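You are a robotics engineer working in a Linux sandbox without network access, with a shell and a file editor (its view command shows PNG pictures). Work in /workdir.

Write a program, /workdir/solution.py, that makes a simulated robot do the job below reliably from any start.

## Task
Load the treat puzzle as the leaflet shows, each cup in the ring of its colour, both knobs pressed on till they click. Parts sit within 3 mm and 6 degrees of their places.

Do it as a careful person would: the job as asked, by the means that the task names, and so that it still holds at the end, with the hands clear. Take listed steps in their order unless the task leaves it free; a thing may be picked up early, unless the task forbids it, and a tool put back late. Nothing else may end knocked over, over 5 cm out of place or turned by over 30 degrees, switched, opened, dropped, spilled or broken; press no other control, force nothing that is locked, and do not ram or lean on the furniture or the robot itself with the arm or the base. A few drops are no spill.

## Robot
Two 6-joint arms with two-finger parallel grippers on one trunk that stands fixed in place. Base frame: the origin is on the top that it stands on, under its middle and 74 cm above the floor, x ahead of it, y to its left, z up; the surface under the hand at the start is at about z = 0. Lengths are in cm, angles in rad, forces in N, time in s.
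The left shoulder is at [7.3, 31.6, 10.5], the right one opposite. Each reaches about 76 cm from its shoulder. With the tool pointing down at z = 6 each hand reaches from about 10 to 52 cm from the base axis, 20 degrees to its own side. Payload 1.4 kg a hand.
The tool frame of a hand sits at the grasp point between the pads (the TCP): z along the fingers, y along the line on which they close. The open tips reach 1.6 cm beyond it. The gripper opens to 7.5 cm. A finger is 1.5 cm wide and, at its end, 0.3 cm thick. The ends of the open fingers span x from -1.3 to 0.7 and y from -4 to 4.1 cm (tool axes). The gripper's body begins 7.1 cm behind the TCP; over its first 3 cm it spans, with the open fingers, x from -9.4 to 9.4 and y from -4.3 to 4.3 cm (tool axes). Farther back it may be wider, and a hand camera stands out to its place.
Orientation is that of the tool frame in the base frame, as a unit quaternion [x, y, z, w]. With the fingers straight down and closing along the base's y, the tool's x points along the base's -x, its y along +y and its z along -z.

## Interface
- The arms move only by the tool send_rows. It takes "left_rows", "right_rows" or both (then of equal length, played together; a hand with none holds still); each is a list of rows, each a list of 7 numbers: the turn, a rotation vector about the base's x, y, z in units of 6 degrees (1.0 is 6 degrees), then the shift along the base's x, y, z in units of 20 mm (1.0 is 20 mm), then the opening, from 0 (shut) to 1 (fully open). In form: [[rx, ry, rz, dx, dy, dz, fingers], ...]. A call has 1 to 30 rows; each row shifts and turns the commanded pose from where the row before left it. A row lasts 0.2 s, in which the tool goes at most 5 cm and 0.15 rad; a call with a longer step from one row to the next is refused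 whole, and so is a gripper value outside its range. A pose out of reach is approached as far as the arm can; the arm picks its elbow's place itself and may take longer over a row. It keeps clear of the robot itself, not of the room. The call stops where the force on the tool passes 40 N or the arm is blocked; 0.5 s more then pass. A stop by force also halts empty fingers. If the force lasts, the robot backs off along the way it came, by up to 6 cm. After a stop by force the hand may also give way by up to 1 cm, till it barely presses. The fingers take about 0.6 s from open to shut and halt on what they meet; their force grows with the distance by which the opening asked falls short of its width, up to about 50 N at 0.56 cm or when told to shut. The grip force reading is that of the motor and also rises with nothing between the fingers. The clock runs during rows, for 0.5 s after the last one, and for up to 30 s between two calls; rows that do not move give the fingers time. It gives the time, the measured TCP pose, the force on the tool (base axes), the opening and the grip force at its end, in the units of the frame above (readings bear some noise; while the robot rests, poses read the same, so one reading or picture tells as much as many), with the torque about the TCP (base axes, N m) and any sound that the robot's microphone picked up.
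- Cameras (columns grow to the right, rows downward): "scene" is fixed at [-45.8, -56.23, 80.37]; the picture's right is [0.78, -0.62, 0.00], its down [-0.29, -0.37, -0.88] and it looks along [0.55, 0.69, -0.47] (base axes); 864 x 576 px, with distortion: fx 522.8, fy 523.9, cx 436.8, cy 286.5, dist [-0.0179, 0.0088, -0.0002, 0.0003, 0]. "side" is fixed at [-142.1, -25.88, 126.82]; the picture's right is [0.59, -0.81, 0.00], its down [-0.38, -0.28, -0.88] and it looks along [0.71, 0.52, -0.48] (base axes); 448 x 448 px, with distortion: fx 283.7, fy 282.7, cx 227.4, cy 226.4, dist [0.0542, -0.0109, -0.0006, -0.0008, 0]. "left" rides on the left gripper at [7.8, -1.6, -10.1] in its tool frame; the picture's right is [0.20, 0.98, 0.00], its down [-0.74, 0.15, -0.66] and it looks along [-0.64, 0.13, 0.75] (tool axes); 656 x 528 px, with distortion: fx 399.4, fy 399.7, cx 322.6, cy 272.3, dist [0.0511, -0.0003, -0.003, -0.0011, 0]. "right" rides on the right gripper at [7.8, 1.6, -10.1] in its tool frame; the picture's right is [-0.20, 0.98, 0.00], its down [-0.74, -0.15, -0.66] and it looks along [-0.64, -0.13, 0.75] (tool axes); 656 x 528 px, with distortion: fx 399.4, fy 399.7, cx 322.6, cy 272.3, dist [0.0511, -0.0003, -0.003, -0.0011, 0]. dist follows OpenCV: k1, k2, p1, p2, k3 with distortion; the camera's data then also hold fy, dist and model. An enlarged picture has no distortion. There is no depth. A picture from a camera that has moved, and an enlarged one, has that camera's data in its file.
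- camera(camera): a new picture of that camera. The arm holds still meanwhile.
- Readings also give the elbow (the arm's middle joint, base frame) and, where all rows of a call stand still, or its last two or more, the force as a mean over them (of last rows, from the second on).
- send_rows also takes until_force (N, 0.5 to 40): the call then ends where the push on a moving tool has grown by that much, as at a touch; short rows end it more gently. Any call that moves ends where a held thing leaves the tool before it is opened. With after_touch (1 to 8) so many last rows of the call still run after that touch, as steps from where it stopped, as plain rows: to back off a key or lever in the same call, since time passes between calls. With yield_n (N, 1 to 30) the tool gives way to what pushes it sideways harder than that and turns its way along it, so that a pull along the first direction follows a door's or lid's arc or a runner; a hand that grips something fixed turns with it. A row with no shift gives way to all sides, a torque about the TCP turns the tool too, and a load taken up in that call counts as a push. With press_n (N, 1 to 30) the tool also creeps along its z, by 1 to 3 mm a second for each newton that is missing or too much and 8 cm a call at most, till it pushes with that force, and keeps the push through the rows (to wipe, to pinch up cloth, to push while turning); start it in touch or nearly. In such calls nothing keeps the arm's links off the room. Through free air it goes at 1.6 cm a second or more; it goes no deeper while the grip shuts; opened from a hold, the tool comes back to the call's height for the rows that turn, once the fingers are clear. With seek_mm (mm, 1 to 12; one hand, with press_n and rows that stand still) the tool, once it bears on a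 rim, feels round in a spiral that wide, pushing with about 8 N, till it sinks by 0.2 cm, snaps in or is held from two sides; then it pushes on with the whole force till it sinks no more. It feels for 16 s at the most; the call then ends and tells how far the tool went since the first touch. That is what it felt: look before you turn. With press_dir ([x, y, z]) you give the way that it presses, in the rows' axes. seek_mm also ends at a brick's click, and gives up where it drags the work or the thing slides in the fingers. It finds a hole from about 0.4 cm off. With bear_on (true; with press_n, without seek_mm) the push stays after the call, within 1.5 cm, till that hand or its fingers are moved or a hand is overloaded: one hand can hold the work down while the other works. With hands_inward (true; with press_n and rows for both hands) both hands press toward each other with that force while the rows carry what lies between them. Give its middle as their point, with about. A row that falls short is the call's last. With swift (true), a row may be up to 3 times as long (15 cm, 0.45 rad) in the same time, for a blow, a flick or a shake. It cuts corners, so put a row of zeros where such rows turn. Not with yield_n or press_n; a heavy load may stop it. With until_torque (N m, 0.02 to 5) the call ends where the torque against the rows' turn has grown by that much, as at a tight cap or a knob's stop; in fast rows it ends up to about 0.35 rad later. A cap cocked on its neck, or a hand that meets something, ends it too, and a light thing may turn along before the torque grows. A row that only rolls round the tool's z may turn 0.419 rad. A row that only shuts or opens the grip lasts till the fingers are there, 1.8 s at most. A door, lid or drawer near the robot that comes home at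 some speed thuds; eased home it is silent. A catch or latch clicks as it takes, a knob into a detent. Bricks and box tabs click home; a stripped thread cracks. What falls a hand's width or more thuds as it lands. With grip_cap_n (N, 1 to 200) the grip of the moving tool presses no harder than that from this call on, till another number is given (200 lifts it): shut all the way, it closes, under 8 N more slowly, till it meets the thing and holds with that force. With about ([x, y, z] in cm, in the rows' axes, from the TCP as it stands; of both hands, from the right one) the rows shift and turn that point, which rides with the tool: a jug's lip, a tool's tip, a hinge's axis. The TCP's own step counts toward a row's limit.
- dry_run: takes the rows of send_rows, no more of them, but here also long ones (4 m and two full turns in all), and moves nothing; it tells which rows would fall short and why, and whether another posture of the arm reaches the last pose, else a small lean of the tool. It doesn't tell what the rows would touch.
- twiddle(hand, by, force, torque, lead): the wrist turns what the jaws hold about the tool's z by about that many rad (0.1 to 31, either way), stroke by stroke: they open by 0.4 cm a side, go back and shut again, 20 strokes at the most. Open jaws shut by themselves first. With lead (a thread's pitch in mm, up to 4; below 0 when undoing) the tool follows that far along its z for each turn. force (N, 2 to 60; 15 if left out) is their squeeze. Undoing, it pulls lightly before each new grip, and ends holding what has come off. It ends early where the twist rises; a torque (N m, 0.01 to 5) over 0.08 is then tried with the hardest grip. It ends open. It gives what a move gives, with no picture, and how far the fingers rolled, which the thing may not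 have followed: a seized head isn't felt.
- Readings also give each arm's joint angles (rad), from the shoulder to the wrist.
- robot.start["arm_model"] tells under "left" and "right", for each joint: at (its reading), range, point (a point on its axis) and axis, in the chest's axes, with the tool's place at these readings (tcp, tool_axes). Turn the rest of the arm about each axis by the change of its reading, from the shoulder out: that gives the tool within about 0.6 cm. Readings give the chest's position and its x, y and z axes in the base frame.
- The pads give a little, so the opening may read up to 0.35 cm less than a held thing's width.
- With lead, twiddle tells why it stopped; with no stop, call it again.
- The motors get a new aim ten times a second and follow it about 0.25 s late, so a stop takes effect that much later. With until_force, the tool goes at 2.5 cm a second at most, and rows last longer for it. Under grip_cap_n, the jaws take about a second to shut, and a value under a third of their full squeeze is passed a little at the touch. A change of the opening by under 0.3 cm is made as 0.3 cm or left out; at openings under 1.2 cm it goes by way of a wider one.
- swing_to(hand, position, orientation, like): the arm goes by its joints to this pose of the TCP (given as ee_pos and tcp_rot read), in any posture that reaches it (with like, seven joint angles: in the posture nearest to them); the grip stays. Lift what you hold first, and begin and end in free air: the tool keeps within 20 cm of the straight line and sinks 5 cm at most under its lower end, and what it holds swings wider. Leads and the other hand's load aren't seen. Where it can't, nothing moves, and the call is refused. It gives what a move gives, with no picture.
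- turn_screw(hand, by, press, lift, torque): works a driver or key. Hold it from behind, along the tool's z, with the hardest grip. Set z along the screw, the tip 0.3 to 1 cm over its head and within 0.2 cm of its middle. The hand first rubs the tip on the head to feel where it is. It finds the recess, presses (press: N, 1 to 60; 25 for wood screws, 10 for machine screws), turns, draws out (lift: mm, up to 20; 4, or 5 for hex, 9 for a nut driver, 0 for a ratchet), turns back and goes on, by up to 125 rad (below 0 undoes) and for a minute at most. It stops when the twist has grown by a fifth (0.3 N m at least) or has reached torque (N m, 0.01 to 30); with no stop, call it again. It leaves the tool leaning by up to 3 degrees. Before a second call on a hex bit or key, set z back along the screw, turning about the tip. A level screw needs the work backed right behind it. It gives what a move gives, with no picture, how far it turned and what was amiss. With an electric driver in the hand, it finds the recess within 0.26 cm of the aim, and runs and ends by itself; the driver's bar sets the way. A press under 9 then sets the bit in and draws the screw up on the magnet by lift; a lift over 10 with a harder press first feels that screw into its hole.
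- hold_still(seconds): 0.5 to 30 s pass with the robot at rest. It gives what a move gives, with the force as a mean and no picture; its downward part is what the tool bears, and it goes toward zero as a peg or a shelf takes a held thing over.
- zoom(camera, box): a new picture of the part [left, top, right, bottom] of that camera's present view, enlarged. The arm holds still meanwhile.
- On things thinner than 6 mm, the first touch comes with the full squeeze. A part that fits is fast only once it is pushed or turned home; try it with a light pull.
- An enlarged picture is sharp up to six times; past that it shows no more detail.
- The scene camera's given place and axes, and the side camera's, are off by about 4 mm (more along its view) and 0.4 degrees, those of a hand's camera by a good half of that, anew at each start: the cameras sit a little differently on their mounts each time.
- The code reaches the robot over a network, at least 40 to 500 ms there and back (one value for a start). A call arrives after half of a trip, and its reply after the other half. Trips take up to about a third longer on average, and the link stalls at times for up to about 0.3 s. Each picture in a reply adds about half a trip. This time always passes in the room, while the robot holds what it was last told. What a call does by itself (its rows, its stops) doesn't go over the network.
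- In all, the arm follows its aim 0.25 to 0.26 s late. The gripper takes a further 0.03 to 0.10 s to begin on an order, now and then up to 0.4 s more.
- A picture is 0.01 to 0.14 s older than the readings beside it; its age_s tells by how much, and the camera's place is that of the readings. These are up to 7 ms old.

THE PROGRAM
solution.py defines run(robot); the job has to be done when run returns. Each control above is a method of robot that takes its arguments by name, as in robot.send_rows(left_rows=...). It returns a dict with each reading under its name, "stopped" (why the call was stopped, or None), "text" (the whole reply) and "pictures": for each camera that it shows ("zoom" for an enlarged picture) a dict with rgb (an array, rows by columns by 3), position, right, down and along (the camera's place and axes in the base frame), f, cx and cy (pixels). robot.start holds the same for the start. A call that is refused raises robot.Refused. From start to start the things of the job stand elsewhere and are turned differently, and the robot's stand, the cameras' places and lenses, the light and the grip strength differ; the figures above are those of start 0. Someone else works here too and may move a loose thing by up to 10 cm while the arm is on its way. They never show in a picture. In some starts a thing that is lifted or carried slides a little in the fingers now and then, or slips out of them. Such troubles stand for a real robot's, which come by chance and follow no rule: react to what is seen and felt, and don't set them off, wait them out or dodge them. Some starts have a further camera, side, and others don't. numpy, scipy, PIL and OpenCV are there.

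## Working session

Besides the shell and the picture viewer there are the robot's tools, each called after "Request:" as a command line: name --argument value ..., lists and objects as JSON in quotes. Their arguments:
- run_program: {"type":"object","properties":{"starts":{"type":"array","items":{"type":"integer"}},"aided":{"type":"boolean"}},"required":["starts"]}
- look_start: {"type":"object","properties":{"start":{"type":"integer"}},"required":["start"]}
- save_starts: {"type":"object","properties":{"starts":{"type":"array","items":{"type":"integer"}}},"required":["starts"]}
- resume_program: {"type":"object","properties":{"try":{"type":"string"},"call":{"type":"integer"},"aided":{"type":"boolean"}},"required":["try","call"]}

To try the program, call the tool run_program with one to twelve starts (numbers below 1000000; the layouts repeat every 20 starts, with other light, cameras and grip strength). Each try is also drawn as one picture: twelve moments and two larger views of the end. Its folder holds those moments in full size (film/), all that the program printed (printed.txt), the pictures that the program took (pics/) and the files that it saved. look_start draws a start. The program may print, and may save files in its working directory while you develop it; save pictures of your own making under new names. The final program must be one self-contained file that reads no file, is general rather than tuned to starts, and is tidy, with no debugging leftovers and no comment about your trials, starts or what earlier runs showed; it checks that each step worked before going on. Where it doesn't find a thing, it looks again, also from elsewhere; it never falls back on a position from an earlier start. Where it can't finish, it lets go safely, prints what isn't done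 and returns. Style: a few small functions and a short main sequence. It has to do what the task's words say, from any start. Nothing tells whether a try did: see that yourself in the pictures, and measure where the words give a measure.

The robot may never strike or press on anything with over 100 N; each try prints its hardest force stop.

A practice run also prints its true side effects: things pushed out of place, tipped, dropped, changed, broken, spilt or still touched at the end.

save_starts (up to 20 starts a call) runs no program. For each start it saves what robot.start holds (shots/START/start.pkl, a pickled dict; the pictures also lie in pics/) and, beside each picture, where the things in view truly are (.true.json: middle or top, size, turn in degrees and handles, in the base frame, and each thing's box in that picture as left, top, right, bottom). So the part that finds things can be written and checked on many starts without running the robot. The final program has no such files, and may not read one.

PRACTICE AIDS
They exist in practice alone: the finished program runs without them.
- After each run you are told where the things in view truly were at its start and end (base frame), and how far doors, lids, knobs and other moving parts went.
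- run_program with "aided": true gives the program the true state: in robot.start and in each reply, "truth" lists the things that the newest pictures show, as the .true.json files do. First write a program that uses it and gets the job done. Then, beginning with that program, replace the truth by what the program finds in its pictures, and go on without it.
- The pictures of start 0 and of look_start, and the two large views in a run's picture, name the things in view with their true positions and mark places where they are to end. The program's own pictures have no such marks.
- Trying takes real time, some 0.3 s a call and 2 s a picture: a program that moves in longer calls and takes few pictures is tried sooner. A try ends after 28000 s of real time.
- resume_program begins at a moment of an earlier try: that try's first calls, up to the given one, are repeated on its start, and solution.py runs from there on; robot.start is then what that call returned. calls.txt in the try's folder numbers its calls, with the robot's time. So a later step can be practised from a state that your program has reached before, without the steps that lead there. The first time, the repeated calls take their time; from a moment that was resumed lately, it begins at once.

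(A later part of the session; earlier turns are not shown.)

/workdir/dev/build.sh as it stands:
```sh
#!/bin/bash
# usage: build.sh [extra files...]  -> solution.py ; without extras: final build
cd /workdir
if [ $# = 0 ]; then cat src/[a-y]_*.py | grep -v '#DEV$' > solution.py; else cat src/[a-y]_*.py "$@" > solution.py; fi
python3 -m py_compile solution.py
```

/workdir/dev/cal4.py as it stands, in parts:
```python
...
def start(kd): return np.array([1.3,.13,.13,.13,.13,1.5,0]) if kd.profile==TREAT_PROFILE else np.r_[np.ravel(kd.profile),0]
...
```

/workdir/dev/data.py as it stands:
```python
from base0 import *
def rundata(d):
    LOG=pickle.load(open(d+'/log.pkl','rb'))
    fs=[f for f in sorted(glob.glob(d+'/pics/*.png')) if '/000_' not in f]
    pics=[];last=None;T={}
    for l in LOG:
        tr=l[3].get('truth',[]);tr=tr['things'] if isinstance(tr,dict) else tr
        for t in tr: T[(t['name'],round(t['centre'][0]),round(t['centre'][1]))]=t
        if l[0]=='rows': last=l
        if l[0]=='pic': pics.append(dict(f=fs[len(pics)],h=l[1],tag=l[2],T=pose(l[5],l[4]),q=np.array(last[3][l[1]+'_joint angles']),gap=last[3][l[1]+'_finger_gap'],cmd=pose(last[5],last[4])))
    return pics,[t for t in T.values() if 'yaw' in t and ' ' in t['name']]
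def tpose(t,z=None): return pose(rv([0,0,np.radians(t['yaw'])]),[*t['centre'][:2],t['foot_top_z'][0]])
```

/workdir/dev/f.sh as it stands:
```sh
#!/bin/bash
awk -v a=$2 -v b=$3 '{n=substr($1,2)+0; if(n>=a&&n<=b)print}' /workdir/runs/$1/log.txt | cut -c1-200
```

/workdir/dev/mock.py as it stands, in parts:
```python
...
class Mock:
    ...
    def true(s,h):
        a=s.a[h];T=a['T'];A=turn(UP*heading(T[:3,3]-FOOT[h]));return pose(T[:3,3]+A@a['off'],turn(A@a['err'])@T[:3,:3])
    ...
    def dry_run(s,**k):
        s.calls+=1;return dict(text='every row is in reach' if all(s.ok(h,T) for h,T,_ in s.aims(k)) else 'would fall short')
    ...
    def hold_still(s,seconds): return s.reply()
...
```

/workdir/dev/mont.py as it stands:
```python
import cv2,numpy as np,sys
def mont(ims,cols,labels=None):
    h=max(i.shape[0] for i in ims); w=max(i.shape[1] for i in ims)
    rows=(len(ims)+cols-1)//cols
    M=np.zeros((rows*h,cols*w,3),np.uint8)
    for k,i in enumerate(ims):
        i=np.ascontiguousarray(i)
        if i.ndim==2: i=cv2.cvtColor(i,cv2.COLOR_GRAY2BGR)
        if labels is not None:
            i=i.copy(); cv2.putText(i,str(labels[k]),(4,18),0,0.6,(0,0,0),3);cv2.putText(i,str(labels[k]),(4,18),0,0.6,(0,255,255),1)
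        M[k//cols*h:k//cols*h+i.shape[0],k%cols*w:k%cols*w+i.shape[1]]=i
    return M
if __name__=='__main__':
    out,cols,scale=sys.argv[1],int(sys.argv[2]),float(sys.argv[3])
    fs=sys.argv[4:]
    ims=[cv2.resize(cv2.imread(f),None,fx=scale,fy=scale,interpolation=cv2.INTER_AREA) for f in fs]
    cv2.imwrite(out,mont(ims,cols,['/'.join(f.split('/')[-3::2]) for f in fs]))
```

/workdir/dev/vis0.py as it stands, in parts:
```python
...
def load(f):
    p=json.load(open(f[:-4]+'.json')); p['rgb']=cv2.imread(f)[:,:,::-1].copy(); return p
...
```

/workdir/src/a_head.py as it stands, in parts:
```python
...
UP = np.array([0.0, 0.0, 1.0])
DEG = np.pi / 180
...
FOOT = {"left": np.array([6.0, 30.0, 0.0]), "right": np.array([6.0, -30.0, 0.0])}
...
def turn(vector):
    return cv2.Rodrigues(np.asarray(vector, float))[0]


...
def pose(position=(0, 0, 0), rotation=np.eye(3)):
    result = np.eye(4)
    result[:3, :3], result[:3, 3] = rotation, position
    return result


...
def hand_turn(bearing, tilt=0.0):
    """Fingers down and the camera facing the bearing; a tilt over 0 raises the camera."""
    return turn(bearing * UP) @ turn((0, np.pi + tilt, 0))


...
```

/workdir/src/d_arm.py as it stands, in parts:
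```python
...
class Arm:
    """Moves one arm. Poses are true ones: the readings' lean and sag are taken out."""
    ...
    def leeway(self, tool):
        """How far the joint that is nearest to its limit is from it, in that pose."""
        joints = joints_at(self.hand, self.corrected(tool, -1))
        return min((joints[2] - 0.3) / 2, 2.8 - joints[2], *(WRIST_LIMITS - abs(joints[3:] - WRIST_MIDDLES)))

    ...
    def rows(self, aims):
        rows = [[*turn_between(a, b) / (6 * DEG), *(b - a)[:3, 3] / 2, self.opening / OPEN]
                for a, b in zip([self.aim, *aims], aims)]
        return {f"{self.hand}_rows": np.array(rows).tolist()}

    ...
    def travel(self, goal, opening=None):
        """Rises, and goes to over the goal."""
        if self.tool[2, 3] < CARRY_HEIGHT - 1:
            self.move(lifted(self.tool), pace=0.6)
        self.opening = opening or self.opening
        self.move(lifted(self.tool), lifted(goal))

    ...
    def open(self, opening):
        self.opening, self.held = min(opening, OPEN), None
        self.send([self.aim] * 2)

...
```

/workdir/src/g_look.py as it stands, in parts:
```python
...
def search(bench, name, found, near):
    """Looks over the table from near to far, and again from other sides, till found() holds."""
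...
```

```bash
cd /workdir; grep -E "PLAN|SETBACK|STRAIN|SLID|NOTE|press|REFUSED" runs/018_start114/log.txt | cut -c1-170; tail -60 runs/018_start114/log.txt | cut -c1-170
```

```text
#22 36s PLAN liver treat True left 0.4 tilt -8 [35.7 57.3  3.7] 45 [31.6 28.7  4.1] 2
#51 80s PLAN liver treat True left 0.3 tilt -8 [40.6 52.5  3.6] 45 [27.4 28.   4.1] 2
#89 135s PLAN liver treat True left -0.1 tilt 0 [19.  64.1  3.7] 75 [23.1 27.7  4. ] -13
#121 181s PLAN mint treat True left -0.0 tilt 0 [20.4 53.8  3.3] 60 [31.8 34.5  4. ] -88
#153 233s PLAN mint treat True left -0.2 tilt -1 [31.5 48.8  3.3] 30 [22.7 34.4  4. ] -28
#190 289s PLAN mint treat True left 0.5 tilt -8 [41.3 35.9  2.6] 0 [32.2 21.6  4.1] 77
#222 338s PLAN mint treat True left 0.4 tilt 8 [38.6 64.1  3.7] -60 [23.3 20.9  4.1] 32
#257 393s PLAN bone True left 1.5 tilt -19 [39.  -4.1  4.6] -87 [27.  27.6  4.4] 2
#307 463s PLAN red cup True left 0.6 tilt 0 [31.4 -7.8  4.1] -165 [31.9 34.6  4.5] -88
#345 515s PLAN yellow cup True left -0.1 tilt 0 [ 8.5 -0.2  3.5] -30 [22.  32.8  4.5] -58
#348 524s SETBACK the yellow cup needs another grip
#404 529s PLAN yellow cup True left 1.6 tilt 16 [ 8.1 -0.7  3. ] -15 [21.2 32.7  4.6] 92
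#406 545s SETBACK the yellow cup needs another grip
#443 550s PLAN yellow cup True left 0.7 tilt -5 [ 8.  -0.4  2.5] 15 [21.  32.3  4.6] -72
#485 621s PLAN blue cup True left 0.0 tilt 0 [18.9  9.3  2.7] -60 [32.1 21.   4.5] 77
#519 676s PLAN purple cup True left 0.1 tilt -8 [  5.9 -11.5   2.9] -90 [23.1 20.9  4.6] 62
#549 725s PLAN knob True left 0.2 tilt 0 [26.3 42.9  3.4] 30 [36.2 27.7  6.6] -103
#579 773s    press 12 {} [36.36, 28.06, 6.72] [-1.  -1.8 10.5] False
#580 775s NOTE send_rows ['heard: snap']
#580 775s    press 16 {} [36.3, 28.06, 6.54] [-2.2 -1.5 12.6] True
#587 780s PLAN knob True left 0.1 tilt -8 [24.8 62.2  3.5] 60 [18.6 27.3  6.7] 2
#616 828s NOTE send_rows ["left hand out of reach, approached as far as the arm can: row 2 (row 2: the arm would meet the robot's body; s"]
#617 829s    press 12 {} [18.78, 27.36, 7.05] [-0.3 -0.5  2.9] False
#618 830s NOTE send_rows ["left hand out of reach, approached as far as the arm can: row 1 (row 1: the arm would meet the robot's body; s"]
#619 831s    press 16 {} [18.79, 27.36, 7.05] [-0.2 -0.2  3. ] False
#620 832s NOTE send_rows ["left hand out of reach, approached as far as the arm can: row 1 (row 1: the arm would meet the robot's body; s"]
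#621 833s    press 20 {} [18.78, 27.35, 7.05] [0.5 0.3 2.4] False
#622 834s NOTE send_rows ["left hand out of reach, approached as far as the arm can: row 1 (row 1: the arm would meet the robot's body; s"]
#623 835s    press 24 {} [18.79, 27.35, 7.05] [1.4 0.5 2.5] False
#624 836s NOTE send_rows ["left hand out of reach, approached as far as the arm can: row 1 (row 1: the arm would meet the robot's body; s"]
#625 837s    press 27 {} [18.79, 27.35, 7.05] [0.1 0.2 2.4] False
#626 838s NOTE send_rows ["left hand out of reach, approached as far as the arm can: row 1 (row 1: the arm would meet the robot's body; s"]
#627 838s    press 30 {} [18.79, 27.35, 7.05] [-0.2 -0.7  1.5] False
#628 840s NOTE send_rows ["left hand out of reach, approached as far as the arm can: row 1 (row 1: the arm would meet the robot's body; s"]
#629 840s    press 30 {} [18.79, 27.35, 7.05] [1.  0.2 2.7] False
#630 842s NOTE send_rows ["left hand out of reach, approached as far as the arm can: row 1 (row 1: the arm would meet the robot's body; s"]
#631 843s    press 30 {} [18.79, 27.35, 7.05] [ 0.1 -0.1  1.8] False
#641 862s    STRAIN [ -2.4  -0.3 -16. ] [1.1 0.2 9.9]
#565 755s    miss [ 2.2 -0.9  1.6]
#569 759s    sight 89 0.93 [ 0.1 -0.3  0.7]
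#569 759s    miss [-0.3  0.1 -0.8]
#570 761s      lower [ 0.3 -0.5 12.9] [ 0.5 -0.5  0.4] [ 1.1  0.8 -1.4]
#571 762s      lower [0.1 0.6 9.9] [ 0.7 -1.4  1.7] [ 1.1  1.4 -1.5]
#572 764s      lower [-0.8 -0.5  5.6] [ 1.4 -0.5  0.1] [ 1.4  0.7 -0.8]
#573 765s      lower [ 0.8 -0.3  4.9] [-0.4  0.4  0.1] [ 0.5  1.  -3.6]
#574 766s      lower [-0.1  0.4  1.9] [0.3 0.4 3.4] [ 0.6  0.6 -4.1]
#575 768s      lower [-0.1 -0.6  1.7] [-1.4  0.1  4.3] [ 0.6  1.2 -5.7]
#576 769s      lower [0.1 0.2 1.7] [ 0.5 -0.6  5. ] [ 0.5  1.  -7. ]
#577 770s      lower [0.  0.  1.6] [-0.6 -1.4  6.9] [ 0.5  1.  -8.3]
#579 773s    press 12 {} [36.36, 28.06, 6.72] [-1.  -1.8 10.5] False
#580 775s NOTE send_rows ['heard: snap']
#580 775s    press 16 {} [36.3, 28.06, 6.54] [-2.2 -1.5 12.6] True
#586 780s DRY left hand would fall short: row 29, 30 (row 29: the arm would meet the robot's body; short by 1.6 cm and 0.0 rad; no clear posture
#587 780s PLAN knob True left 0.1 tilt -8 [24.8 62.2  3.5] 60 [18.6 27.3  6.7] 2
#589 788s    seen left knob[24.2 63.6  1.2]
#593 795s    pick [ 0.3 -1.8  0.7] 72 1.0
#595 798s    pick [ 0.   0.2 -0.4] 69 0.96
#597 802s    open [1.2 0.6 0.9] 4.3
#598 803s    shut [1.  0.8 0.4] 2.7
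#602 810s    held [-0.5  0.1 -0.3] [ 0. -0.  0.] 40 40 0.98 
#602 810s    base 170 0.84
#602 810s    base 170 0.84
#602 810s    seen left 
#604 813s    sight 136 0.82 [-0.4  0.2 -0.3]
#604 813s    miss [ 1.  -0.7  3.6]
#606 815s    sight 129 0.82 [0.1 0.3 0.1]
#606 815s    miss [-0.1 -0.3 -0.2]
#607 817s      lower [-0.1 -0.2 12. ] [-0.1 -0.9 -0.1] [-0.5  1.7 -1.8]
#608 818s      lower [0.3 0.7 8.8] [ 0.3 -0.2  0.8] [-0.8  1.1 -1.6]
#609 820s      lower [ 0.1 -0.2  6.1] [-0.4 -1.2  0.7] [-0.9  1.3 -1.9]
#610 821s      lower [0.1 0.2 3.6] [ 0.1 -0.9  1.1] [-1.   1.1 -2.4]
#611 822s      lower [ 0.2 -0.1  2.5] [ 0.  -0.6  0.1] [-1.2  1.2 -4.3]
#612 823s      lower [0.  0.  2.5] [ 0.1 -0.3  0.7] [-1.3  1.2 -7. ]
#613 824s      lower [0.1 0.3 1.9] [ 0.4 -0.4  1.9] [-1.4  0.9 -8.8]
#614 826s      lower [0.  0.  1.9] [-0.8 -0.6  3.2] [ -1.4   0.9 -10.3]
#616 828s NOTE send_rows ["left hand out of reach, approached as far as the arm can: row 2 (row 2: the arm would meet the robot's body; s"]
#617 829s    press 12 {} [18.78, 27.36, 7.05] [-0.3 -0.5  2.9] False
#618 830s NOTE send_rows ["left hand out of reach, approached as far as the arm can: row 1 (row 1: the arm would meet the robot's body; s"]
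#619 831s    press 16 {} [18.79, 27.36, 7.05] [-0.2 -0.2  3. ] False
#620 832s NOTE send_rows ["left hand out of reach, approached as far as the arm can: row 1 (row 1: the arm would meet the robot's body; s"]
#621 833s    press 20 {} [18.78, 27.35, 7.05] [0.5 0.3 2.4] False
#622 834s NOTE send_rows ["left hand out of reach, approached as far as the arm can: row 1 (row 1: the arm would meet the robot's body; s"]
#623 835s    press 24 {} [18.79, 27.35, 7.05] [1.4 0.5 2.5] False
#624 836s NOTE send_rows ["left hand out of reach, approached as far as the arm can: row 1 (row 1: the arm would meet the robot's body; s"]
#625 837s    press 27 {} [18.79, 27.35, 7.05] [0.1 0.2 2.4] False
#626 838s NOTE send_rows ["left hand out of reach, approached as far as the arm can: row 1 (row 1: the arm would meet the robot's body; s"]
#627 838s    press 30 {} [18.79, 27.35, 7.05] [-0.2 -0.7  1.5] False
#628 840s NOTE send_rows ["left hand out of reach, approached as far as the arm can: row 1 (row 1: the arm would meet the robot's body; s"]
#629 840s    press 30 {} [18.79, 27.35, 7.05] [1.  0.2 2.7] False
#630 842s NOTE send_rows ["left hand out of reach, approached as far as the arm can: row 1 (row 1: the arm would meet the robot's body; s"]
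#631 843s    press 30 {} [18.79, 27.35, 7.05] [ 0.1 -0.1  1.8] False
#636 856s      lower [ 0.5  1.  24.6] [-0.2  0.6  0.3] [-3.  -0.5 -6.5]
#637 857s      lower [ 0.  -0.2 20.6] [0.5 0.4 0.1] [-3.  -0.4 -5.1]
#638 858s      lower [-0.4 -0.5 19.5] [ 0.4 -0.1  2.7] [-2.7 -0.  -7.4]
#639 859s      lower [-0.3  0.3 19.3] [ 0.6 -1.1  6.2] [ -2.4  -0.3 -10.2]
#640 861s      lower [ 0.  -0.1 19.2] [0.5 0.8 8.4] [ -2.4  -0.2 -13.1]
#641 862s    STRAIN [ -2.4  -0.3 -16. ] [1.1 0.2 9.9]
#641 862s      lower [ 0.   0.1 19.1] [1.1 0.2 9.9] [ -2.4  -0.3 -16. ]
```

View /workdir/runs/018_start114/film.png

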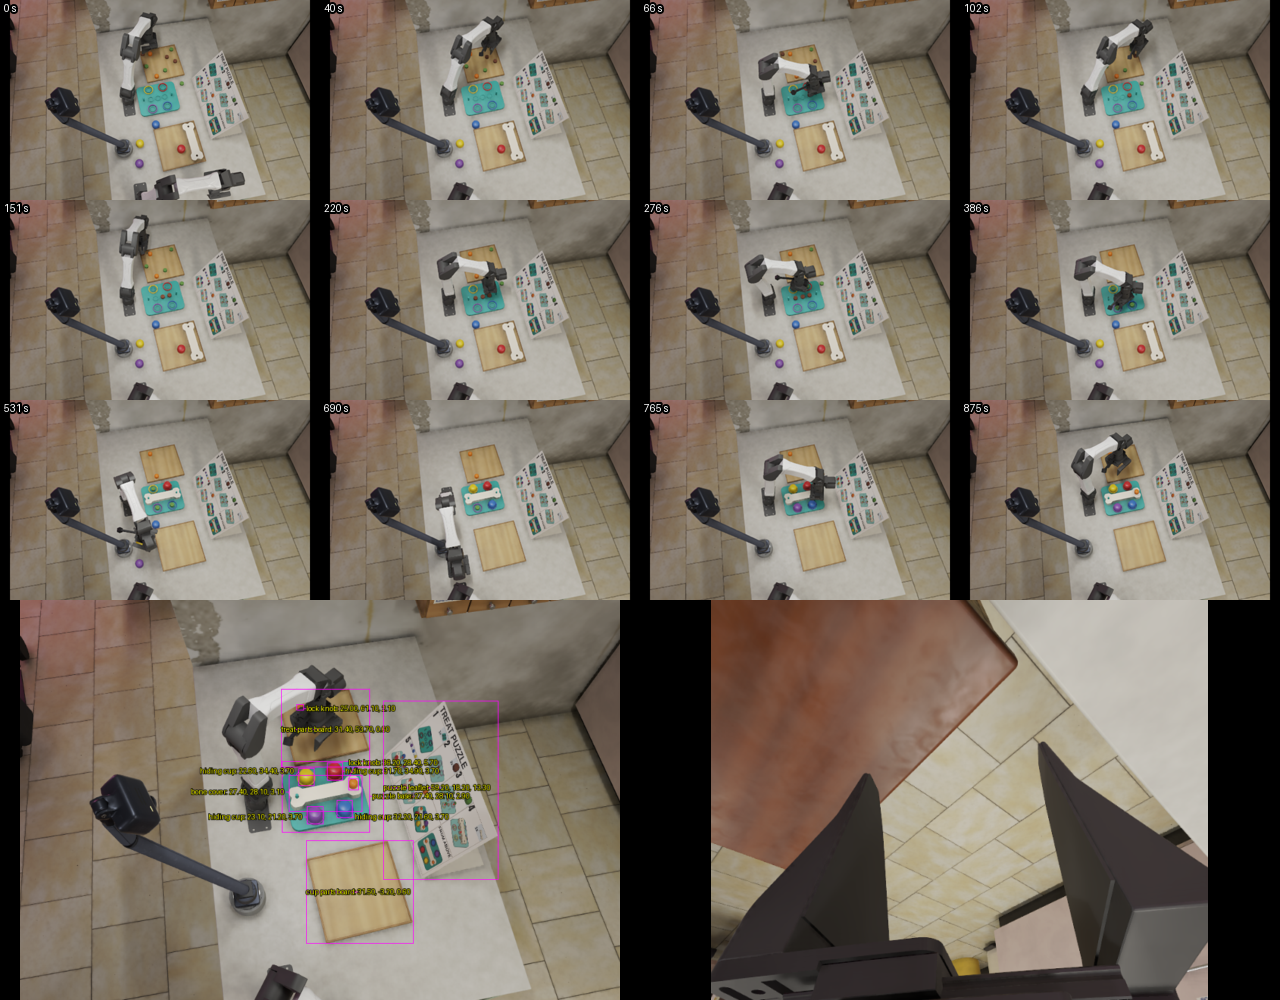

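```bash
cd /workdir; dev/f.sh 018_start114 0 60 | grep -vE "lower" | cut -c1-230; grep -E "^(616|586)" runs/018_start114/calls.txt | cut -c1-600; ls runs/018_start114/film; python3 - <<'E'
import json,glob
for n in (14,):
    t=json.load(open(glob.glob(f'/workdir/shots/{n}/pics/*scene.true.json')[0]))
    t=t['things'] if isinstance(t,dict) else t
    print([x for x in t if 'base' in x['name']])
E
```

```text
#5 12s LOOK left [24.  0.] [21.9  3.4]
#6 12s    base 14 0.06
#8 14s LOOK left [37.  0.] [28.4  8.3]
#9 14s    base 89 0.94
#9 14s    seen left bone[39.1 -4.5  2. ]
#11 18s LOOK left [27.7 26.3] [23.8 26.9]
#12 18s    base 340 0.89
#12 18s    base 340 0.89
#12 18s    seen left mint[32.4 46.6  1.2] knob[26.3 43.2  1. ]
#15 27s LOOK right [27.3 27.8] [20.4  9. ]
#16 27s    base 372 0.9
#16 27s    base 372 0.9
#16 27s    seen right blue[21.2 10.1  0.2]
#19 36s LOOK left [37.  39.3] [33.2 38.1]
#20 36s    base 122 0.97
#20 36s    base 122 0.97
#20 36s    seen left live[35.8 57.4  1.4] mint[32.6 47.5  1.3] knob[26.4 44.2  0.9] mint[41.2 36.4  0.3] mint[39.8 62.7  1.6]
#22 36s PLAN liver treat True left 0.4 tilt -8 [35.7 57.3  3.7] 45 [31.6 28.7  4.1] 2
#24 40s    seen left live[35.3 58.7  1.6] mint[39.3 63.9  1.9] knob[24.7 63.2  1.5] live[40.  54.4  1.5]
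#28 47s    pick [-0.1 -0.6 -1.4] 72 1.0
#30 50s    pick [ 0.2 -0.1  0.1] 70 0.97
#31 52s    open [0.7 0.2 0.7] 4.0
#32 54s    shut [ 0.9  0.8 -0.9] 2.46
#36 60s    held [ 0.2 -0.1 -0.4] [-0.  0.  0.] 37 37 0.92 
#36 60s    base 229 0.95
#36 60s    base 229 0.95
#36 60s    seen left mint[32.6 46.5  1.5] live[40.7 52.6  1.2]
#39 68s    sight 197 0.8 [ 0.2  0.4 -0. ]
#39 68s    miss [-0.2 -1.1  2.4]
#41 70s    sight 192 0.78 [-0.1  0.1 -0.3]
#41 70s    miss [ 0.4 -0.4  0.7]
#45 74s    sight 198 0.82 [-0.  -0.3  0.1]
#45 74s    seated? [-0.2  0.9  0.8]
#49 80s    sight 229 0.92 [ 0.3 -0.5  1.5]
#49 80s RESULT liver treat [ 0.3 -1.3  0.2] 64 0.89
#51 80s PLAN liver treat True left 0.3 tilt -8 [40.6 52.5  3.6] 45 [27.4 28.   4.1] 2
#53 85s    seen left live[40.3 54.2  1.3] mint[39.6 63.7  1.7]
#56 91s    pick [-0.8  0.8 -1.2] 72 1.0
#59 95s    pick [ 0.5 -0.8 -0.1] 70 0.97
#60 97s    open [0.9 0.2 0.9] 4.07
586 781.3 s dry_run
616 827.9 s send_rows
00_0s.png
01_40s.png
02_66s.png
03_102s.png
04_151s.png
05_220s.png
06_276s.png
07_386s.png
08_531s.png
09_690s.png
10_765s.png
11_875s.png
[{'name': 'puzzle base', 'centre': [24.4, 28.0, 2.9], 'size': [24.4, 20.0, 5.7], 'yaw': -178.0, 'tilt': 0, 'foot_top_z': [0.0, 5.7], 'box': [579, 344, 647, 396]}]
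```

```bash
cd /workdir; grep -nE "SETBACK" runs/018_start118/log.txt | head -8; dev/f.sh 018_start118 380 560 | grep -vE "lower|truth|sight|miss| base " | cut -c1-190 | awk '/DRY/{d++; if(d>6) next} {print}' | head -70
```

```text
76:#95 166s SETBACK the liver treat has slipped
94:#118 204s SETBACK the liver treat has moved
102:#127 223s SETBACK the liver treat needs another grip
342:#432 734s SETBACK the yellow cup has slipped
402:#494 763s SETBACK the yellow cup is not where it was seen
578:#671 774s SETBACK no way to take the yellow cup
752:#845 847s SETBACK no way to take the yellow cup
927:#1021 928s SETBACK no way to take the yellow cup
#381 665s    pick [ 1.7  0.2 -0.2] 69 0.96
#383 669s    pick [0.6 1.2 0.3] 71 0.99
#385 673s    open [ 0.2 -0.7 -0.2] 6.05
#386 675s    shut [-0.8  0.1 -1.3] 4.54
#390 683s    held [ 0.2 -0.2 -0.2] [-0.1  0.  -0. ] 33 34 0.72 
#390 683s    seen right knob[34.3 23.   1. ]
#399 697s    seated? [0.  0.5 0.5]
#403 704s RESULT red cup [ 0.  -0.6 -0.1] 21 1.0
#404 704s DRY right hand would fall short: row 15, 16, 17, 18, 19, 20 (row 15: the arm would meet the robot's body; short by 1.1 cm and 0.017 ra
#405 704s DRY right hand would fall short: row 17, 18, 19 (row 17: the arm would meet the robot's body; short by 1.7 cm and 0.0 rad; no clear po
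#406 704s DRY right hand would fall short: row 15, 16, 17, 18, 19, 20 (row 15: the arm would meet the robot's body; short by 1.4 cm and 0.017 ra
#407 704s DRY right hand would fall short: row 19 (row 19: the arm would meet the robot's body; short by 0.8 cm and 0.0 rad; no clear posture re
#408 704s DRY right hand would fall short: row 16, 17, 18, 19, 20 (row 16: the arm would meet the robot's body; short by 1.2 cm and 0.0 rad; no 
#409 704s DRY right hand would fall short: row 18, 19, 20 (row 18: the arm would meet the robot's body; short by 1.7 cm and 0.0 rad; no clear po
#420 704s PLAN yellow cup True right 0.0 tilt 0 [ 13.7 -22.8   2.6] 0 [26.  -0.   4.5] 12
#422 715s    seen right purp[ 14.5 -15.4  -0.7] yell[ 13.7 -23.   -0.4]
#425 721s    pick [0.4 2.  0.1] 63 0.88
#427 725s    pick [0.  1.6 0.1] 52 0.72
#428 727s    open [ 0.3 -0.5  0.5] 6.26
#429 730s    shut [-1.   0.5 -1.2] 4.54
#431 732s NOTE send_rows ['stopped in row 5 (right hand): the held thing left the tool; the commanded pose is now the measured one']
#432 734s SETBACK the yellow cup has slipped
#436 738s    seen right purp[ 14.5 -15.4  -0.7] yell[ 14.5 -25.   -0.4]
#492 738s PLAN yellow cup True right 1.7 tilt 16 [ 14.9 -25.1   2.4] -15 [25.7  0.1  4.6] 147
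#494 763s    seen right blue[ 27.  -16.5  -0.5] purp[ 14.1 -15.8  -0.9]
#494 763s SETBACK the yellow cup is not where it was seen
#498 768s    seen right purp[ 14.  -15.8  -0.9]
#500 774s LOOK right [ 24. -22.] [ 24.2 -26. ]
#501 774s    seen right yell[ 14.5 -24.9  -0.2] blue[ 27.4 -16.    0.2]
```

```bash
cd /workdir; grep -h REFUSED runs/*/log.txt | cut -d' ' -f3- | cut -c1-200 | sort | uniq -c | sort -rn | head; grep -l press_dir -r dev runs/*/*.txt runs/*/*.py 2>/dev/null | head; 
cat > dev/x_dry.py <<'E'

def run(robot):
    arm=Arm(robot,'left');out=[]
    for az,z,tilt,rel in product((-60,0),(2.5,6.5),(-31,-16,0,16,31),(-150,-120,-90,-60,-30,0,30,60,90,120,150)):
        rs=np.arange(22,7,-.5);tools=[pose(FOOT['left']+turn(az*DEG*UP)@(r,0,z),hand_turn((az+rel)*DEG,tilt*DEG)) for r in rs]
        lee=[arm.leeway(t) for t in tools]
        if max(lee)<0: continue
        try: tx=robot.dry_run(**arm.rows(tools))['text']
        except robot.Refused as e: tx='REF '+str(e)
        out.append((az,z,tilt,rel,tools,lee,tx))
    _pk.dump(out,open('dry.pkl','wb'))
    robot.hold_still(seconds=5)
E
dev/build.sh dev/hooks.py dev/x_dry.py
```

```text
(no output)
```

Request:
run_program --starts '[34]' --aided true

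```text
start 34: the program ran to its end; ended at 19 s after 182 calls; force stops 0; side effects: none; picture: runs/019_start34/film.png
truly, at the start (base frame, cm): puzzle base middle [24.4, 28.0, 2.9], turned -178.0 degrees; mint treat middle [39.8, 62.8, 1.6], turned -146.0 degrees; liver treat middle [40.5, 53.0, 1.6], turned 48.0 degrees; mint treat middle [41.5, 36.0, 0.8], turned -46.0 degrees; liver treat middle [20.0, 62.5, 1.6], turned 163.0 degrees; mint treat middle [32.6, 47.3, 1.6], turned -101.0 degrees; liver treat middle [35.7, 57.3, 1.6], turned 8.0 degrees; mint treat middle [21.0, 52.4, 1.6], turned 173.0 degrees; hiding cup middle [20.3, 11.2, 1.9], turned -152.0 degrees; hiding cup middle [32.0, -6.1, 2.7], turned 10.0 degrees; hiding cup middle [9.3, 1.4, 1.9], turned -25.0 degrees; hiding cup middle [7.4, -9.8, 1.9], turned 66.0 degrees; bone cover middle [39.3, -2.7, 2.1], turned -87.0 degrees; lock knob middle [25.0, 61.6, 2.1], turned -118.0 degrees; lock knob middle [26.4, 43.6, 2.1], turned -27.0 degrees; treat parts board middle [31.4, 53.7, 0.6], turned -86.0 degrees
truly, at the end (base frame, cm): puzzle base middle [24.4, 28.0, 2.9], turned -178.0 degrees; mint treat middle [39.8, 62.8, 1.6], turned -146.0 degrees; liver treat middle [40.5, 53.0, 1.6], turned 48.0 degrees; mint treat middle [41.5, 36.0, 0.8], turned -46.0 degrees; liver treat middle [20.0, 62.5, 1.6], turned 163.0 degrees; mint treat middle [32.6, 47.3, 1.6], turned -101.0 degrees; liver treat middle [35.7, 57.3, 1.6], turned 8.0 degrees; mint treat middle [21.0, 52.4, 1.6], turned 173.0 degrees; hiding cup middle [20.3, 11.2, 1.9], turned -152.0 degrees; hiding cup middle [32.0, -6.1, 2.7], turned 10.0 degrees; hiding cup middle [9.3, 1.4, 1.9], turned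 -25.0 degrees; hiding cup middle [7.4, -9.8, 1.9], turned 66.0 degrees; bone cover middle [39.3, -2.7, 2.1], turned -87.0 degrees; lock knob middle [25.0, 61.6, 2.1], turned -118.0 degrees; lock knob middle [26.4, 43.6, 2.1], turned -27.0 degrees; treat parts board middle [31.4, 53.7, 0.6], turned -86.0 degrees
```

```bash
cd /workdir/dev; ./build.sh dev/hooks.py; cat > d1.py <<'E'
from util import *
D=pickle.load(open('/workdir/runs/019_start34/dry.pkl','rb'))
print(D[3][-1][:600]);print(D[30][-1][:600])
import collections
T=collections.defaultdict(dict)
for az,z,tilt,rel,tools,lee,tx in D:
    m=re.search(r'fall short: row ([\d, ]+)\((.*?);',tx)
    rs=np.arange(22,7,-.5)
    if not m: s='ok' if 'REF' not in tx else 'REF'
    else:
        rows=[int(x) for x in m[1].replace(',',' ').split()];s=f"{rs[rows[0]-1]}{'b' if 'body' in m[2] else 'j'}{'' if lee[rows[0]-1]>.04 else '*'}"
    T[az,z,tilt][rel]=s
for k,v in T.items(): print(str(k).ljust(16),' '.join(v.get(r,'-').ljust(7) for r in range(-150,151,30)))
E
python3 d1.py
```

```text
left hand would fall short: row 1, 2, 3, 4, 5, 6, 7, 8, 9, 10, 11, 12, 13, 14, 15, 16, 17, 18, 19, 20, 21, 22, 23, 24, 25, 26, 27, 28, 29, 30 (row 1: the arm would meet the robot's body; short by 20.7 cm and 0.454 rad; no clear posture reaches the last pose from here)
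left hand would fall short: row 1, 2, 3, 4, 5, 6, 7, 8, 9, 10, 11, 12, 13, 14, 15, 16, 17, 18, 19, 20, 21, 22, 23, 24, 25, 26, 27, 28, 29, 30 (row 1: the arm would meet the robot's body; short by 23.6 cm and 0.122 rad; no clear posture reaches the last pose from here)
(-60, 2.5, -31)  -       -       14.5b   22.0b   22.0b   22.0b   22.0b   22.0b   22.0b   -       -      
(-60, 2.5, -16)  -       -       22.0b   22.0b   22.0b   22.0b   22.0b   22.0b   22.0b   -       -      
(-60, 2.5, 0)    -       22.0b   22.0b   22.0b   22.0b   22.0b   22.0b   22.0b   22.0b   22.0b   -      
(-60, 2.5, 16)   22.0b*  22.0b   22.0b   22.0b   12.5b   22.0b   22.0b   22.0b   13.5b   15.0b   22.0b* 
(-60, 2.5, 31)   22.0b*  22.0b   22.0b   22.0b   12.5b   10.0b   8.0b    7.5b    13.0b   15.0b   22.0b* 
(-60, 6.5, -31)  -       -       13.5b   22.0b   22.0b   22.0b   22.0b   22.0b   22.0b   -       -      
(-60, 6.5, -16)  -       -       13.5b   22.0b   15.5b   22.0b   22.0b   22.0b   22.0b   -       -      
(-60, 6.5, 0)    -       22.0b   22.0b   22.0b   13.0b   22.0b   22.0b   22.0b   13.0b   14.0b   -      
(-60, 6.5, 16)   22.0b*  22.0b   22.0b   22.0b   13.0b   11.0b   9.0b    10.5b   13.5b   15.0b   22.0b* 
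(-60, 6.5, 31)   22.0b*  22.0b   22.0b   22.0b   13.0b   11.5b   9.0b    11.5b   13.5b   14.5b   22.0j* 
(0, 2.5, -31)    -       -       12.5b   13.0b   16.5b   20.0b   11.5b   13.0b   12.5b   -       -      
(0, 2.5, -16)    -       -       12.5b   12.5b   17.0b   19.0b   11.5b   12.5b   13.0b   -       -      
(0, 2.5, 0)      -       14.5b   12.5b   11.5b   15.0b   15.5b   8.0b    11.5b   12.5b   14.5b   -      
(0, 2.5, 16)     22.0j*  14.5b   12.0b   9.5b    13.0b   12.5b   ok      9.5b    12.0b   14.5b   22.0j* 
(0, 2.5, 31)     22.0j*  15.0b   11.0b   10.0b   10.0b   9.5b    ok      7.5b    11.5b   14.5b   22.0j* 
(0, 6.5, -31)    -       -       12.0b   13.5b   17.5b   21.0b   11.0b   13.0b   12.0b   -       -      
(0, 6.5, -16)    -       -       12.0b   12.5b   15.5b   17.5b   9.5b    12.5b   12.0b   -       -      
(0, 6.5, 0)      -       14.5b   12.0b   11.0b   13.0b   13.5b   8.0b    11.0b   12.0b   14.5b   -      
(0, 6.5, 16)     22.0j*  15.0b   12.0b   10.0b   10.0b   10.0b   ok      10.0b   12.0b   15.0b   22.0j* 
(0, 6.5, 31)     22.0j*  14.5b   11.5b   9.0b    8.5b    8.5b    ok      9.5b    11.5b   14.5b   22.0j* 
```

```bash
cd /workdir; cat > dev/x_dry.py <<'E'

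def run(robot):
    out=[]
    for hand,az,op in (('left',0,6),('left',0,0),('left',-60,6),('right',0,6),('right',60,6)):
      arm=Arm(robot,hand);arm.travel(pose(FOOT[hand]+turn(az*DEG*UP)@(26,0,13),hand_turn(az*DEG)));arm.opening=op
      for z,tilt,rel in product((2.5,6.5,10.3),(-16,0,16),range(-105,106,15)):
        rs=np.arange(22,7,-.5);tools=[pose(FOOT[hand]+turn(az*DEG*UP)@(r,0,z),hand_turn((az+rel)*DEG,tilt*DEG)) for r in rs]
        lee=[arm.leeway(t) for t in tools]
        if max(lee)<0: continue
        try: tx=robot.dry_run(**arm.rows(tools))['text']
        except robot.Refused as e: tx='REF '+str(e)
        out.append(((hand[0],az,op),z,tilt,rel,tools,lee,tx))
      robot.start.update({k:v for k,v in robot.hold_still(seconds=.5).items() if k!='pictures'})
    _pk.dump(out,open('dry.pkl','wb'))
E
dev/build.sh dev/hooks.py dev/x_dry.py
```

```text
(no output)
```

Request:
run_program --starts '[34]' --aided true

```text
start 34: the program crashed; ended at 57 s after 555 calls; force stops 0; side effects: none; picture: runs/020_start34/film.png
truly, at the start (base frame, cm): puzzle base middle [24.4, 28.0, 2.9], turned -178.0 degrees; mint treat middle [39.8, 62.8, 1.6], turned -146.0 degrees; liver treat middle [40.5, 53.0, 1.6], turned 48.0 degrees; mint treat middle [41.5, 36.0, 0.8], turned -46.0 degrees; liver treat middle [20.0, 62.5, 1.6], turned 163.0 degrees; mint treat middle [32.6, 47.3, 1.6], turned -101.0 degrees; liver treat middle [35.7, 57.3, 1.6], turned 8.0 degrees; mint treat middle [21.0, 52.4, 1.6], turned 173.0 degrees; hiding cup middle [20.3, 11.2, 1.9], turned -152.0 degrees; hiding cup middle [32.0, -6.1, 2.7], turned 10.0 degrees; hiding cup middle [9.3, 1.4, 1.9], turned -25.0 degrees; hiding cup middle [7.4, -9.8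, 1.9], turned 66.0 degrees; bone cover middle [39.3, -2.7, 2.1], turned -87.0 degrees; lock knob middle [25.0, 61.6, 2.1], turned -118.0 degrees; lock knob middle [26.4, 43.6, 2.1], turned -27.0 degrees; treat parts board middle [31.4, 53.7, 0.6], turned -86.0 degrees
truly, at the end (base frame, cm): puzzle base middle [24.4, 28.0, 2.9], turned -178.0 degrees; mint treat middle [39.8, 62.8, 1.6], turned -146.0 degrees; liver treat middle [40.5, 53.0, 1.6], turned 48.0 degrees; mint treat middle [41.5, 36.0, 0.8], turned -46.0 degrees; liver treat middle [20.0, 62.5, 1.6], turned 163.0 degrees; mint treat middle [32.6, 47.3, 1.6], turned -101.0 degrees; liver treat middle [35.7, 57.3, 1.6], turned 8.0 degrees; mint treat middle [21.0, 52.4, 1.6], turned 173.0 degrees; hiding cup middle [20.3, 11.2, 1.9], turned -152.0 degrees; hiding cup middle [32.0, -6.1, 2.7], turned 10.0 degrees; hiding cup middle [9.3, 1.4, 1.9], turned -25.0 degrees; hiding cup middle [7.4, -9.8, 1.9], turned 66.0 degrees; bone cover middle [39.3, -2.7, 2.1], turned -87.0 degrees; lock knob middle [25.0, 61.6, 2.1], turned -118.0 degrees; lock knob middle [26.4, 43.6, 2.1], turned -27.0 degrees; cup parts board middle [31.5, -3.2, 0.6], turned -87.0 degrees
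Traceback (most recent call last):
  File "solution.py", line 1363, in run
    arm=Arm(robot,hand);arm.travel(pose(FOOT[hand]+turn(az*DEG*UP)@(26,0,13),hand_turn(az*DEG)));arm.opening=op
                        ~~~~~~~~~~^^^^^^^^^^^^^^^^^^^^^^^^^^^^^^^^^^^^^^^^^^^^^^^^^^^^^^^^^^^^^^
  File "solution.py", line 659, in travel
    self.move(lifted(self.tool), lifted(goal))
    ~~~~~~~~~^^^^^^^^^^^^^^^^^^^^^^^^^^^^^^^^^
  File "solution.py", line 651, in move
    self.send(self.path(stops, pace))
    ~~~~~~~~~^^^^^^^^^^^^^^^^^^^^^^^^
  File "solution.py", line 614, in send
    raise Setback(trouble)
<run_path>.Setback: out of reach
```

```bash
cd /workdir/dev; ./build.sh dev/hooks.py; sed -i 's/019_start34/020_start34/; s/^print(D\[3\].*//; s/range(-150,151,30)/range(-105,106,15)/; s/ljust(16)/ljust(27)/; s/ljust(7)/ljust(5)/' d1.py; python3 d1.py | tr -d "b'"
```

```text
Traceback (most recent call last):
  File "/workdir/dev/d1.py", line 2, in <module>
    D=pickle.load(open('/workdir/runs/020_start34/dry.pkl','rb'))
                  ~~~~^^^^^^^^^^^^^^^^^^^^^^^^^^^^^^^^^^^^^^^^^^
FileNotFoundError: [Errno 2] No such file or directory: '/workdir/runs/020_start34/dry.pkl'
```

```bash
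cd /workdir; sed -i "s/(('left',0,6),('left',0,0),('left',-60,6),/(('left',-60,6),('left',0,6),('left',0,0),/; s/^    _pk.dump/      _pk.dump/" dev/x_dry.py; dev/build.sh dev/hooks.py dev/x_dry.py
```

```text
(no output)
```

Request:
run_program --starts '[34]' --aided true

```text
start 34: the program ran to its end; ended at 69 s after 690 calls; force stops 0; side effects: none; picture: runs/021_start34/film.png
truly, at the start (base frame, cm): puzzle base middle [24.4, 28.0, 2.9], turned -178.0 degrees; mint treat middle [39.8, 62.8, 1.6], turned -146.0 degrees; liver treat middle [40.5, 53.0, 1.6], turned 48.0 degrees; mint treat middle [41.5, 36.0, 0.8], turned -46.0 degrees; liver treat middle [20.0, 62.5, 1.6], turned 163.0 degrees; mint treat middle [32.6, 47.3, 1.6], turned -101.0 degrees; liver treat middle [35.7, 57.3, 1.6], turned 8.0 degrees; mint treat middle [21.0, 52.4, 1.6], turned 173.0 degrees; hiding cup middle [20.3, 11.2, 1.9], turned -152.0 degrees; hiding cup middle [32.0, -6.1, 2.7], turned 10.0 degrees; hiding cup middle [9.3, 1.4, 1.9], turned -25.0 degrees; hiding cup middle [7.4, -9.8, 1.9], turned 66.0 degrees; bone cover middle [39.3, -2.7, 2.1], turned -87.0 degrees; lock knob middle [25.0, 61.6, 2.1], turned -118.0 degrees; lock knob middle [26.4, 43.6, 2.1], turned -27.0 degrees; treat parts board middle [31.4, 53.7, 0.6], turned -86.0 degrees
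truly, at the end (base frame, cm): puzzle base middle [24.4, 28.0, 2.9], turned -178.0 degrees; mint treat middle [39.8, 62.8, 1.6], turned -146.0 degrees; liver treat middle [40.5, 53.0, 1.6], turned 48.0 degrees; mint treat middle [41.5, 36.0, 0.8], turned -46.0 degrees; liver treat middle [20.0, 62.5, 1.6], turned 163.0 degrees; mint treat middle [32.6, 47.3, 1.6], turned -101.0 degrees; liver treat middle [35.7, 57.3, 1.6], turned 8.0 degrees; mint treat middle [21.0, 52.4, 1.6], turned 173.0 degrees; hiding cup middle [20.3, 11.2, 1.9], turned -152.0 degrees; hiding cup middle [32.0, -6.1, 2.7], turned 10.0 degrees; hiding cup middle [9.3, 1.4, 1.9], turned -25.0 degrees; hiding cup middle [7.4, -9.8, 1.9], turned 66.0 degrees; bone cover middle [39.3, -2.7, 2.1], turned -87.0 degrees; lock knob middle [25.0, 61.6, 2.1], turned -118.0 degrees; lock knob middle [26.4, 43.6, 2.1], turned -27.0 degrees; cup parts board middle [31.5, -3.2, 0.6], turned -87.0 degrees
```

```bash
cd /workdir/dev; ./build.sh dev/hooks.py; sed -i 's/020_start34/021_start34/' d1.py; python3 d1.py | tr -d "b'" | sed 's/\.0/  /g'
```

```text
((l, -60, 6), 2.5, -16)   15   15   14.5 15   15   17   19   19   16   11.5 11.5 12.5 14   15   15  
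((l, -60, 6), 2.5, 0)     16.5 15.5 14.5 14.5 14   15   16   15.5 12.5 8.5  9.5  11.5 12.5 14   14.5
((l, -60, 6), 2.5, 16)    17   15.5 15   14.5 13.5 12.5 13   12.5 10   8.5  7.5  9.5  11.5 13.5 14.5
((l, -60, 6), 6.5, -16)   12.5 13.5 13.5 13.5 13   15.5 17.5 17.5 13   9    11   12   12.5 13   13.5
((l, -60, 6), 6.5, 0)     12.5 13.5 13.5 13.5 13.5 13   14   13.5 9.5  8.5  9.5  11   12   13   13.5
((l, -60, 6), 6.5, 16)    13   13.5 13.5 13.5 13.5 13   12   11   10   9    8.5  10.5 12.5 13.5 13.5
((l, -60, 6), 10.3, -16)  11  * 11   11   10.5 9.5  11   13.5 13.5 ok    8    9.5  10.5 11   11   11  *
((l, -60, 6), 10.3, 0)    11   10.5 10.5 10   9.5  8.5  9.5  9.5  ok    8    9.5  10   10.5 10.5 11  
((l, -60, 6), 10.3, 16)   11   10.5 10   10   9.5  8.5  8.5  7.5  ok    8.5  9.5  10   10.5 10.5 11.5
((l, 0, 6), 2.5, -16)     13   12.5 13   12.5 12   17   19   19   16   11.5 11.5 12.5 13   13   13  
((l, 0, 6), 2.5, 0)       13   12.5 12   11.5 11.5 15   15.5 15.5 12.5 8    9.5  11.5 12.5 12.5 13  
((l, 0, 6), 2.5, 16)      12.5 12   11   9.5  11.5 13   13   12.5 10   7.5  ok    9.5  11   12   13  
((l, 0, 6), 6.5, -16)     12   12   13   12.5 11   15.5 17.5 17.5 13   9.5  11   12.5 12.5 12   12  
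((l, 0, 6), 6.5, 0)       12.5 12   12   11   10.5 13   14   13.5 10   8    9.5  11   12   12   12.5
((l, 0, 6), 6.5, 16)      12.5 12   11   10   9    10   10.5 10   7.5  ok    8.5  10   11.5 12   13  
((l, 0, 6), 10.3, -16)    11  * 11   11   10.5 9.5  11   14   13.5 ok    8    9.5  10.5 11   11   11  *
((l, 0, 6), 10.3, 0)      11   10.5 10.5 10   9.5  8.5  9.5  9.5  ok    8    9.5  10.5 11   10.5 11.5
((l, 0, 6), 10.3, 16)     11.5 10.5 10   10   9.5  8.5  8.5  8    ok    8.5  9.5  10   10.5 10.5 11.5
((l, 0, 0), 2.5, -16)     13   12.5 13   12.5 12   17   19   19   16   11.5 11.5 12.5 13   13   13  
((l, 0, 0), 2.5, 0)       13   12.5 12.5 11.5 11.5 15   15.5 15.5 12.5 8    9.5  11.5 12.5 12.5 13  
((l, 0, 0), 2.5, 16)      12.5 12   11   9.5  11.5 13   13   12.5 10   7.5  ok    9.5  11   12   13  
((l, 0, 0), 6.5, -16)     12   12   13   12.5 11   15.5 17.5 17.5 13   9.5  11   12.5 12.5 12   12  
((l, 0, 0), 6.5, 0)       12.5 12   12   11   10.5 13   14   13.5 10   8    9.5  11   12   12   12.5
((l, 0, 0), 6.5, 16)      12.5 12   11   10   9    10   10.5 10   7.5  ok    8.5  10   11.5 12   13  
((l, 0, 0), 10.3, -16)    11  * 11   11   10.5 9.5  11   13.5 13.5 ok    8    9.5  10.5 11   11   11  *
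((l, 0, 0), 10.3, 0)      11   10.5 10.5 10   9.5  8.5  9.5  9.5  ok    8    9.5  10.5 11   10.5 11.5
((l, 0, 0), 10.3, 16)     11.5 10.5 10   10   9.5  8.5  8.5  8    ok    8.5  9.5  10   10.5 10.5 11.5
((r, 0, 6), 2.5, -16)     13   13   13   12.5 11.5 11.5 15.5 19   19   17   12   12.5 13   12.5 13  
((r, 0, 6), 2.5, 0)       13   12.5 12.5 11.5 9.5  8    12.5 15.5 16   15   11.5 11.5 12.5 12.5 13  
((r, 0, 6), 2.5, 16)      13   12   11   9.5  ok    7.5  10   12.5 13   13   11.5 9.5  11   12   12.5
((r, 0, 6), 6.5, -16)     12   12   12.5 12.5 11   9.5  13.5 17.5 17.5 15.5 11   12.5 13   12   12  
((r, 0, 6), 6.5, 0)       12.5 12   12   11   9.5  8    10   13.5 14   13   10   11.5 12   12   12.5
((r, 0, 6), 6.5, 16)      13   12   11.5 10   8.5  ok    7.5  10   10.5 10   9    10   11   12   13  
((r, 0, 6), 10.3, -16)    11  * 11   11   10.5 9.5  8    ok    13.5 13.5 11   9.5  10.5 11   11   11  *
((r, 0, 6), 10.3, 0)      11.5 10.5 11   10.5 9.5  8    ok    9.5  9.5  8.5  9.5  10   10.5 10.5 11  
((r, 0, 6), 10.3, 16)     11.5 10.5 10.5 10   9.5  8.5  ok    8    8.5  8.5  9.5  10   10   10.5 11.5
((r, 60, 6), 2.5, -16)    15   15   14   12.5 11.5 11.5 15.5 19   19   17   15   15   14.5 15   15  
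((r, 60, 6), 2.5, 0)      15   14.5 12.5 11.5 9.5  8.5  12.5 15.5 15.5 15   14   14.5 14.5 15.5 16.5
((r, 60, 6), 2.5, 16)     14.5 13.5 11.5 9.5  7.5  8.5  10   12.5 13   13   13.5 14.5 14.5 15.5 17  
((r, 60, 6), 6.5, -16)    13.5 13   12.5 12.5 11   9.5  13   17.5 17.5 15.5 13   13.5 13.5 13.5 13  
((r, 60, 6), 6.5, 0)      13.5 13   12   11.5 9.5  8.5  10   13.5 14   13   13   13.5 13.5 13.5 13  
((r, 60, 6), 6.5, 16)     13.5 13.5 12.5 10.5 8.5  9    10   11   12   13   13.5 13.5 13.5 13.5 13  
((r, 60, 6), 10.3, -16)   11  * 11   11   10.5 9.5  8    ok    13.5 14   11   9.5  10.5 11   11   11  *
((r, 60, 6), 10.3, 0)     11.5 10.5 10.5 10.5 9.5  8    ok    9.5  10   8.5  9.5  10   10.5 10.5 11  
((r, 60, 6), 10.3, 16)    11.5 10.5 10.5 10   9.5  8.5  ok    8    8.5  8.5  9.5  10   10   10.5 11.5
```

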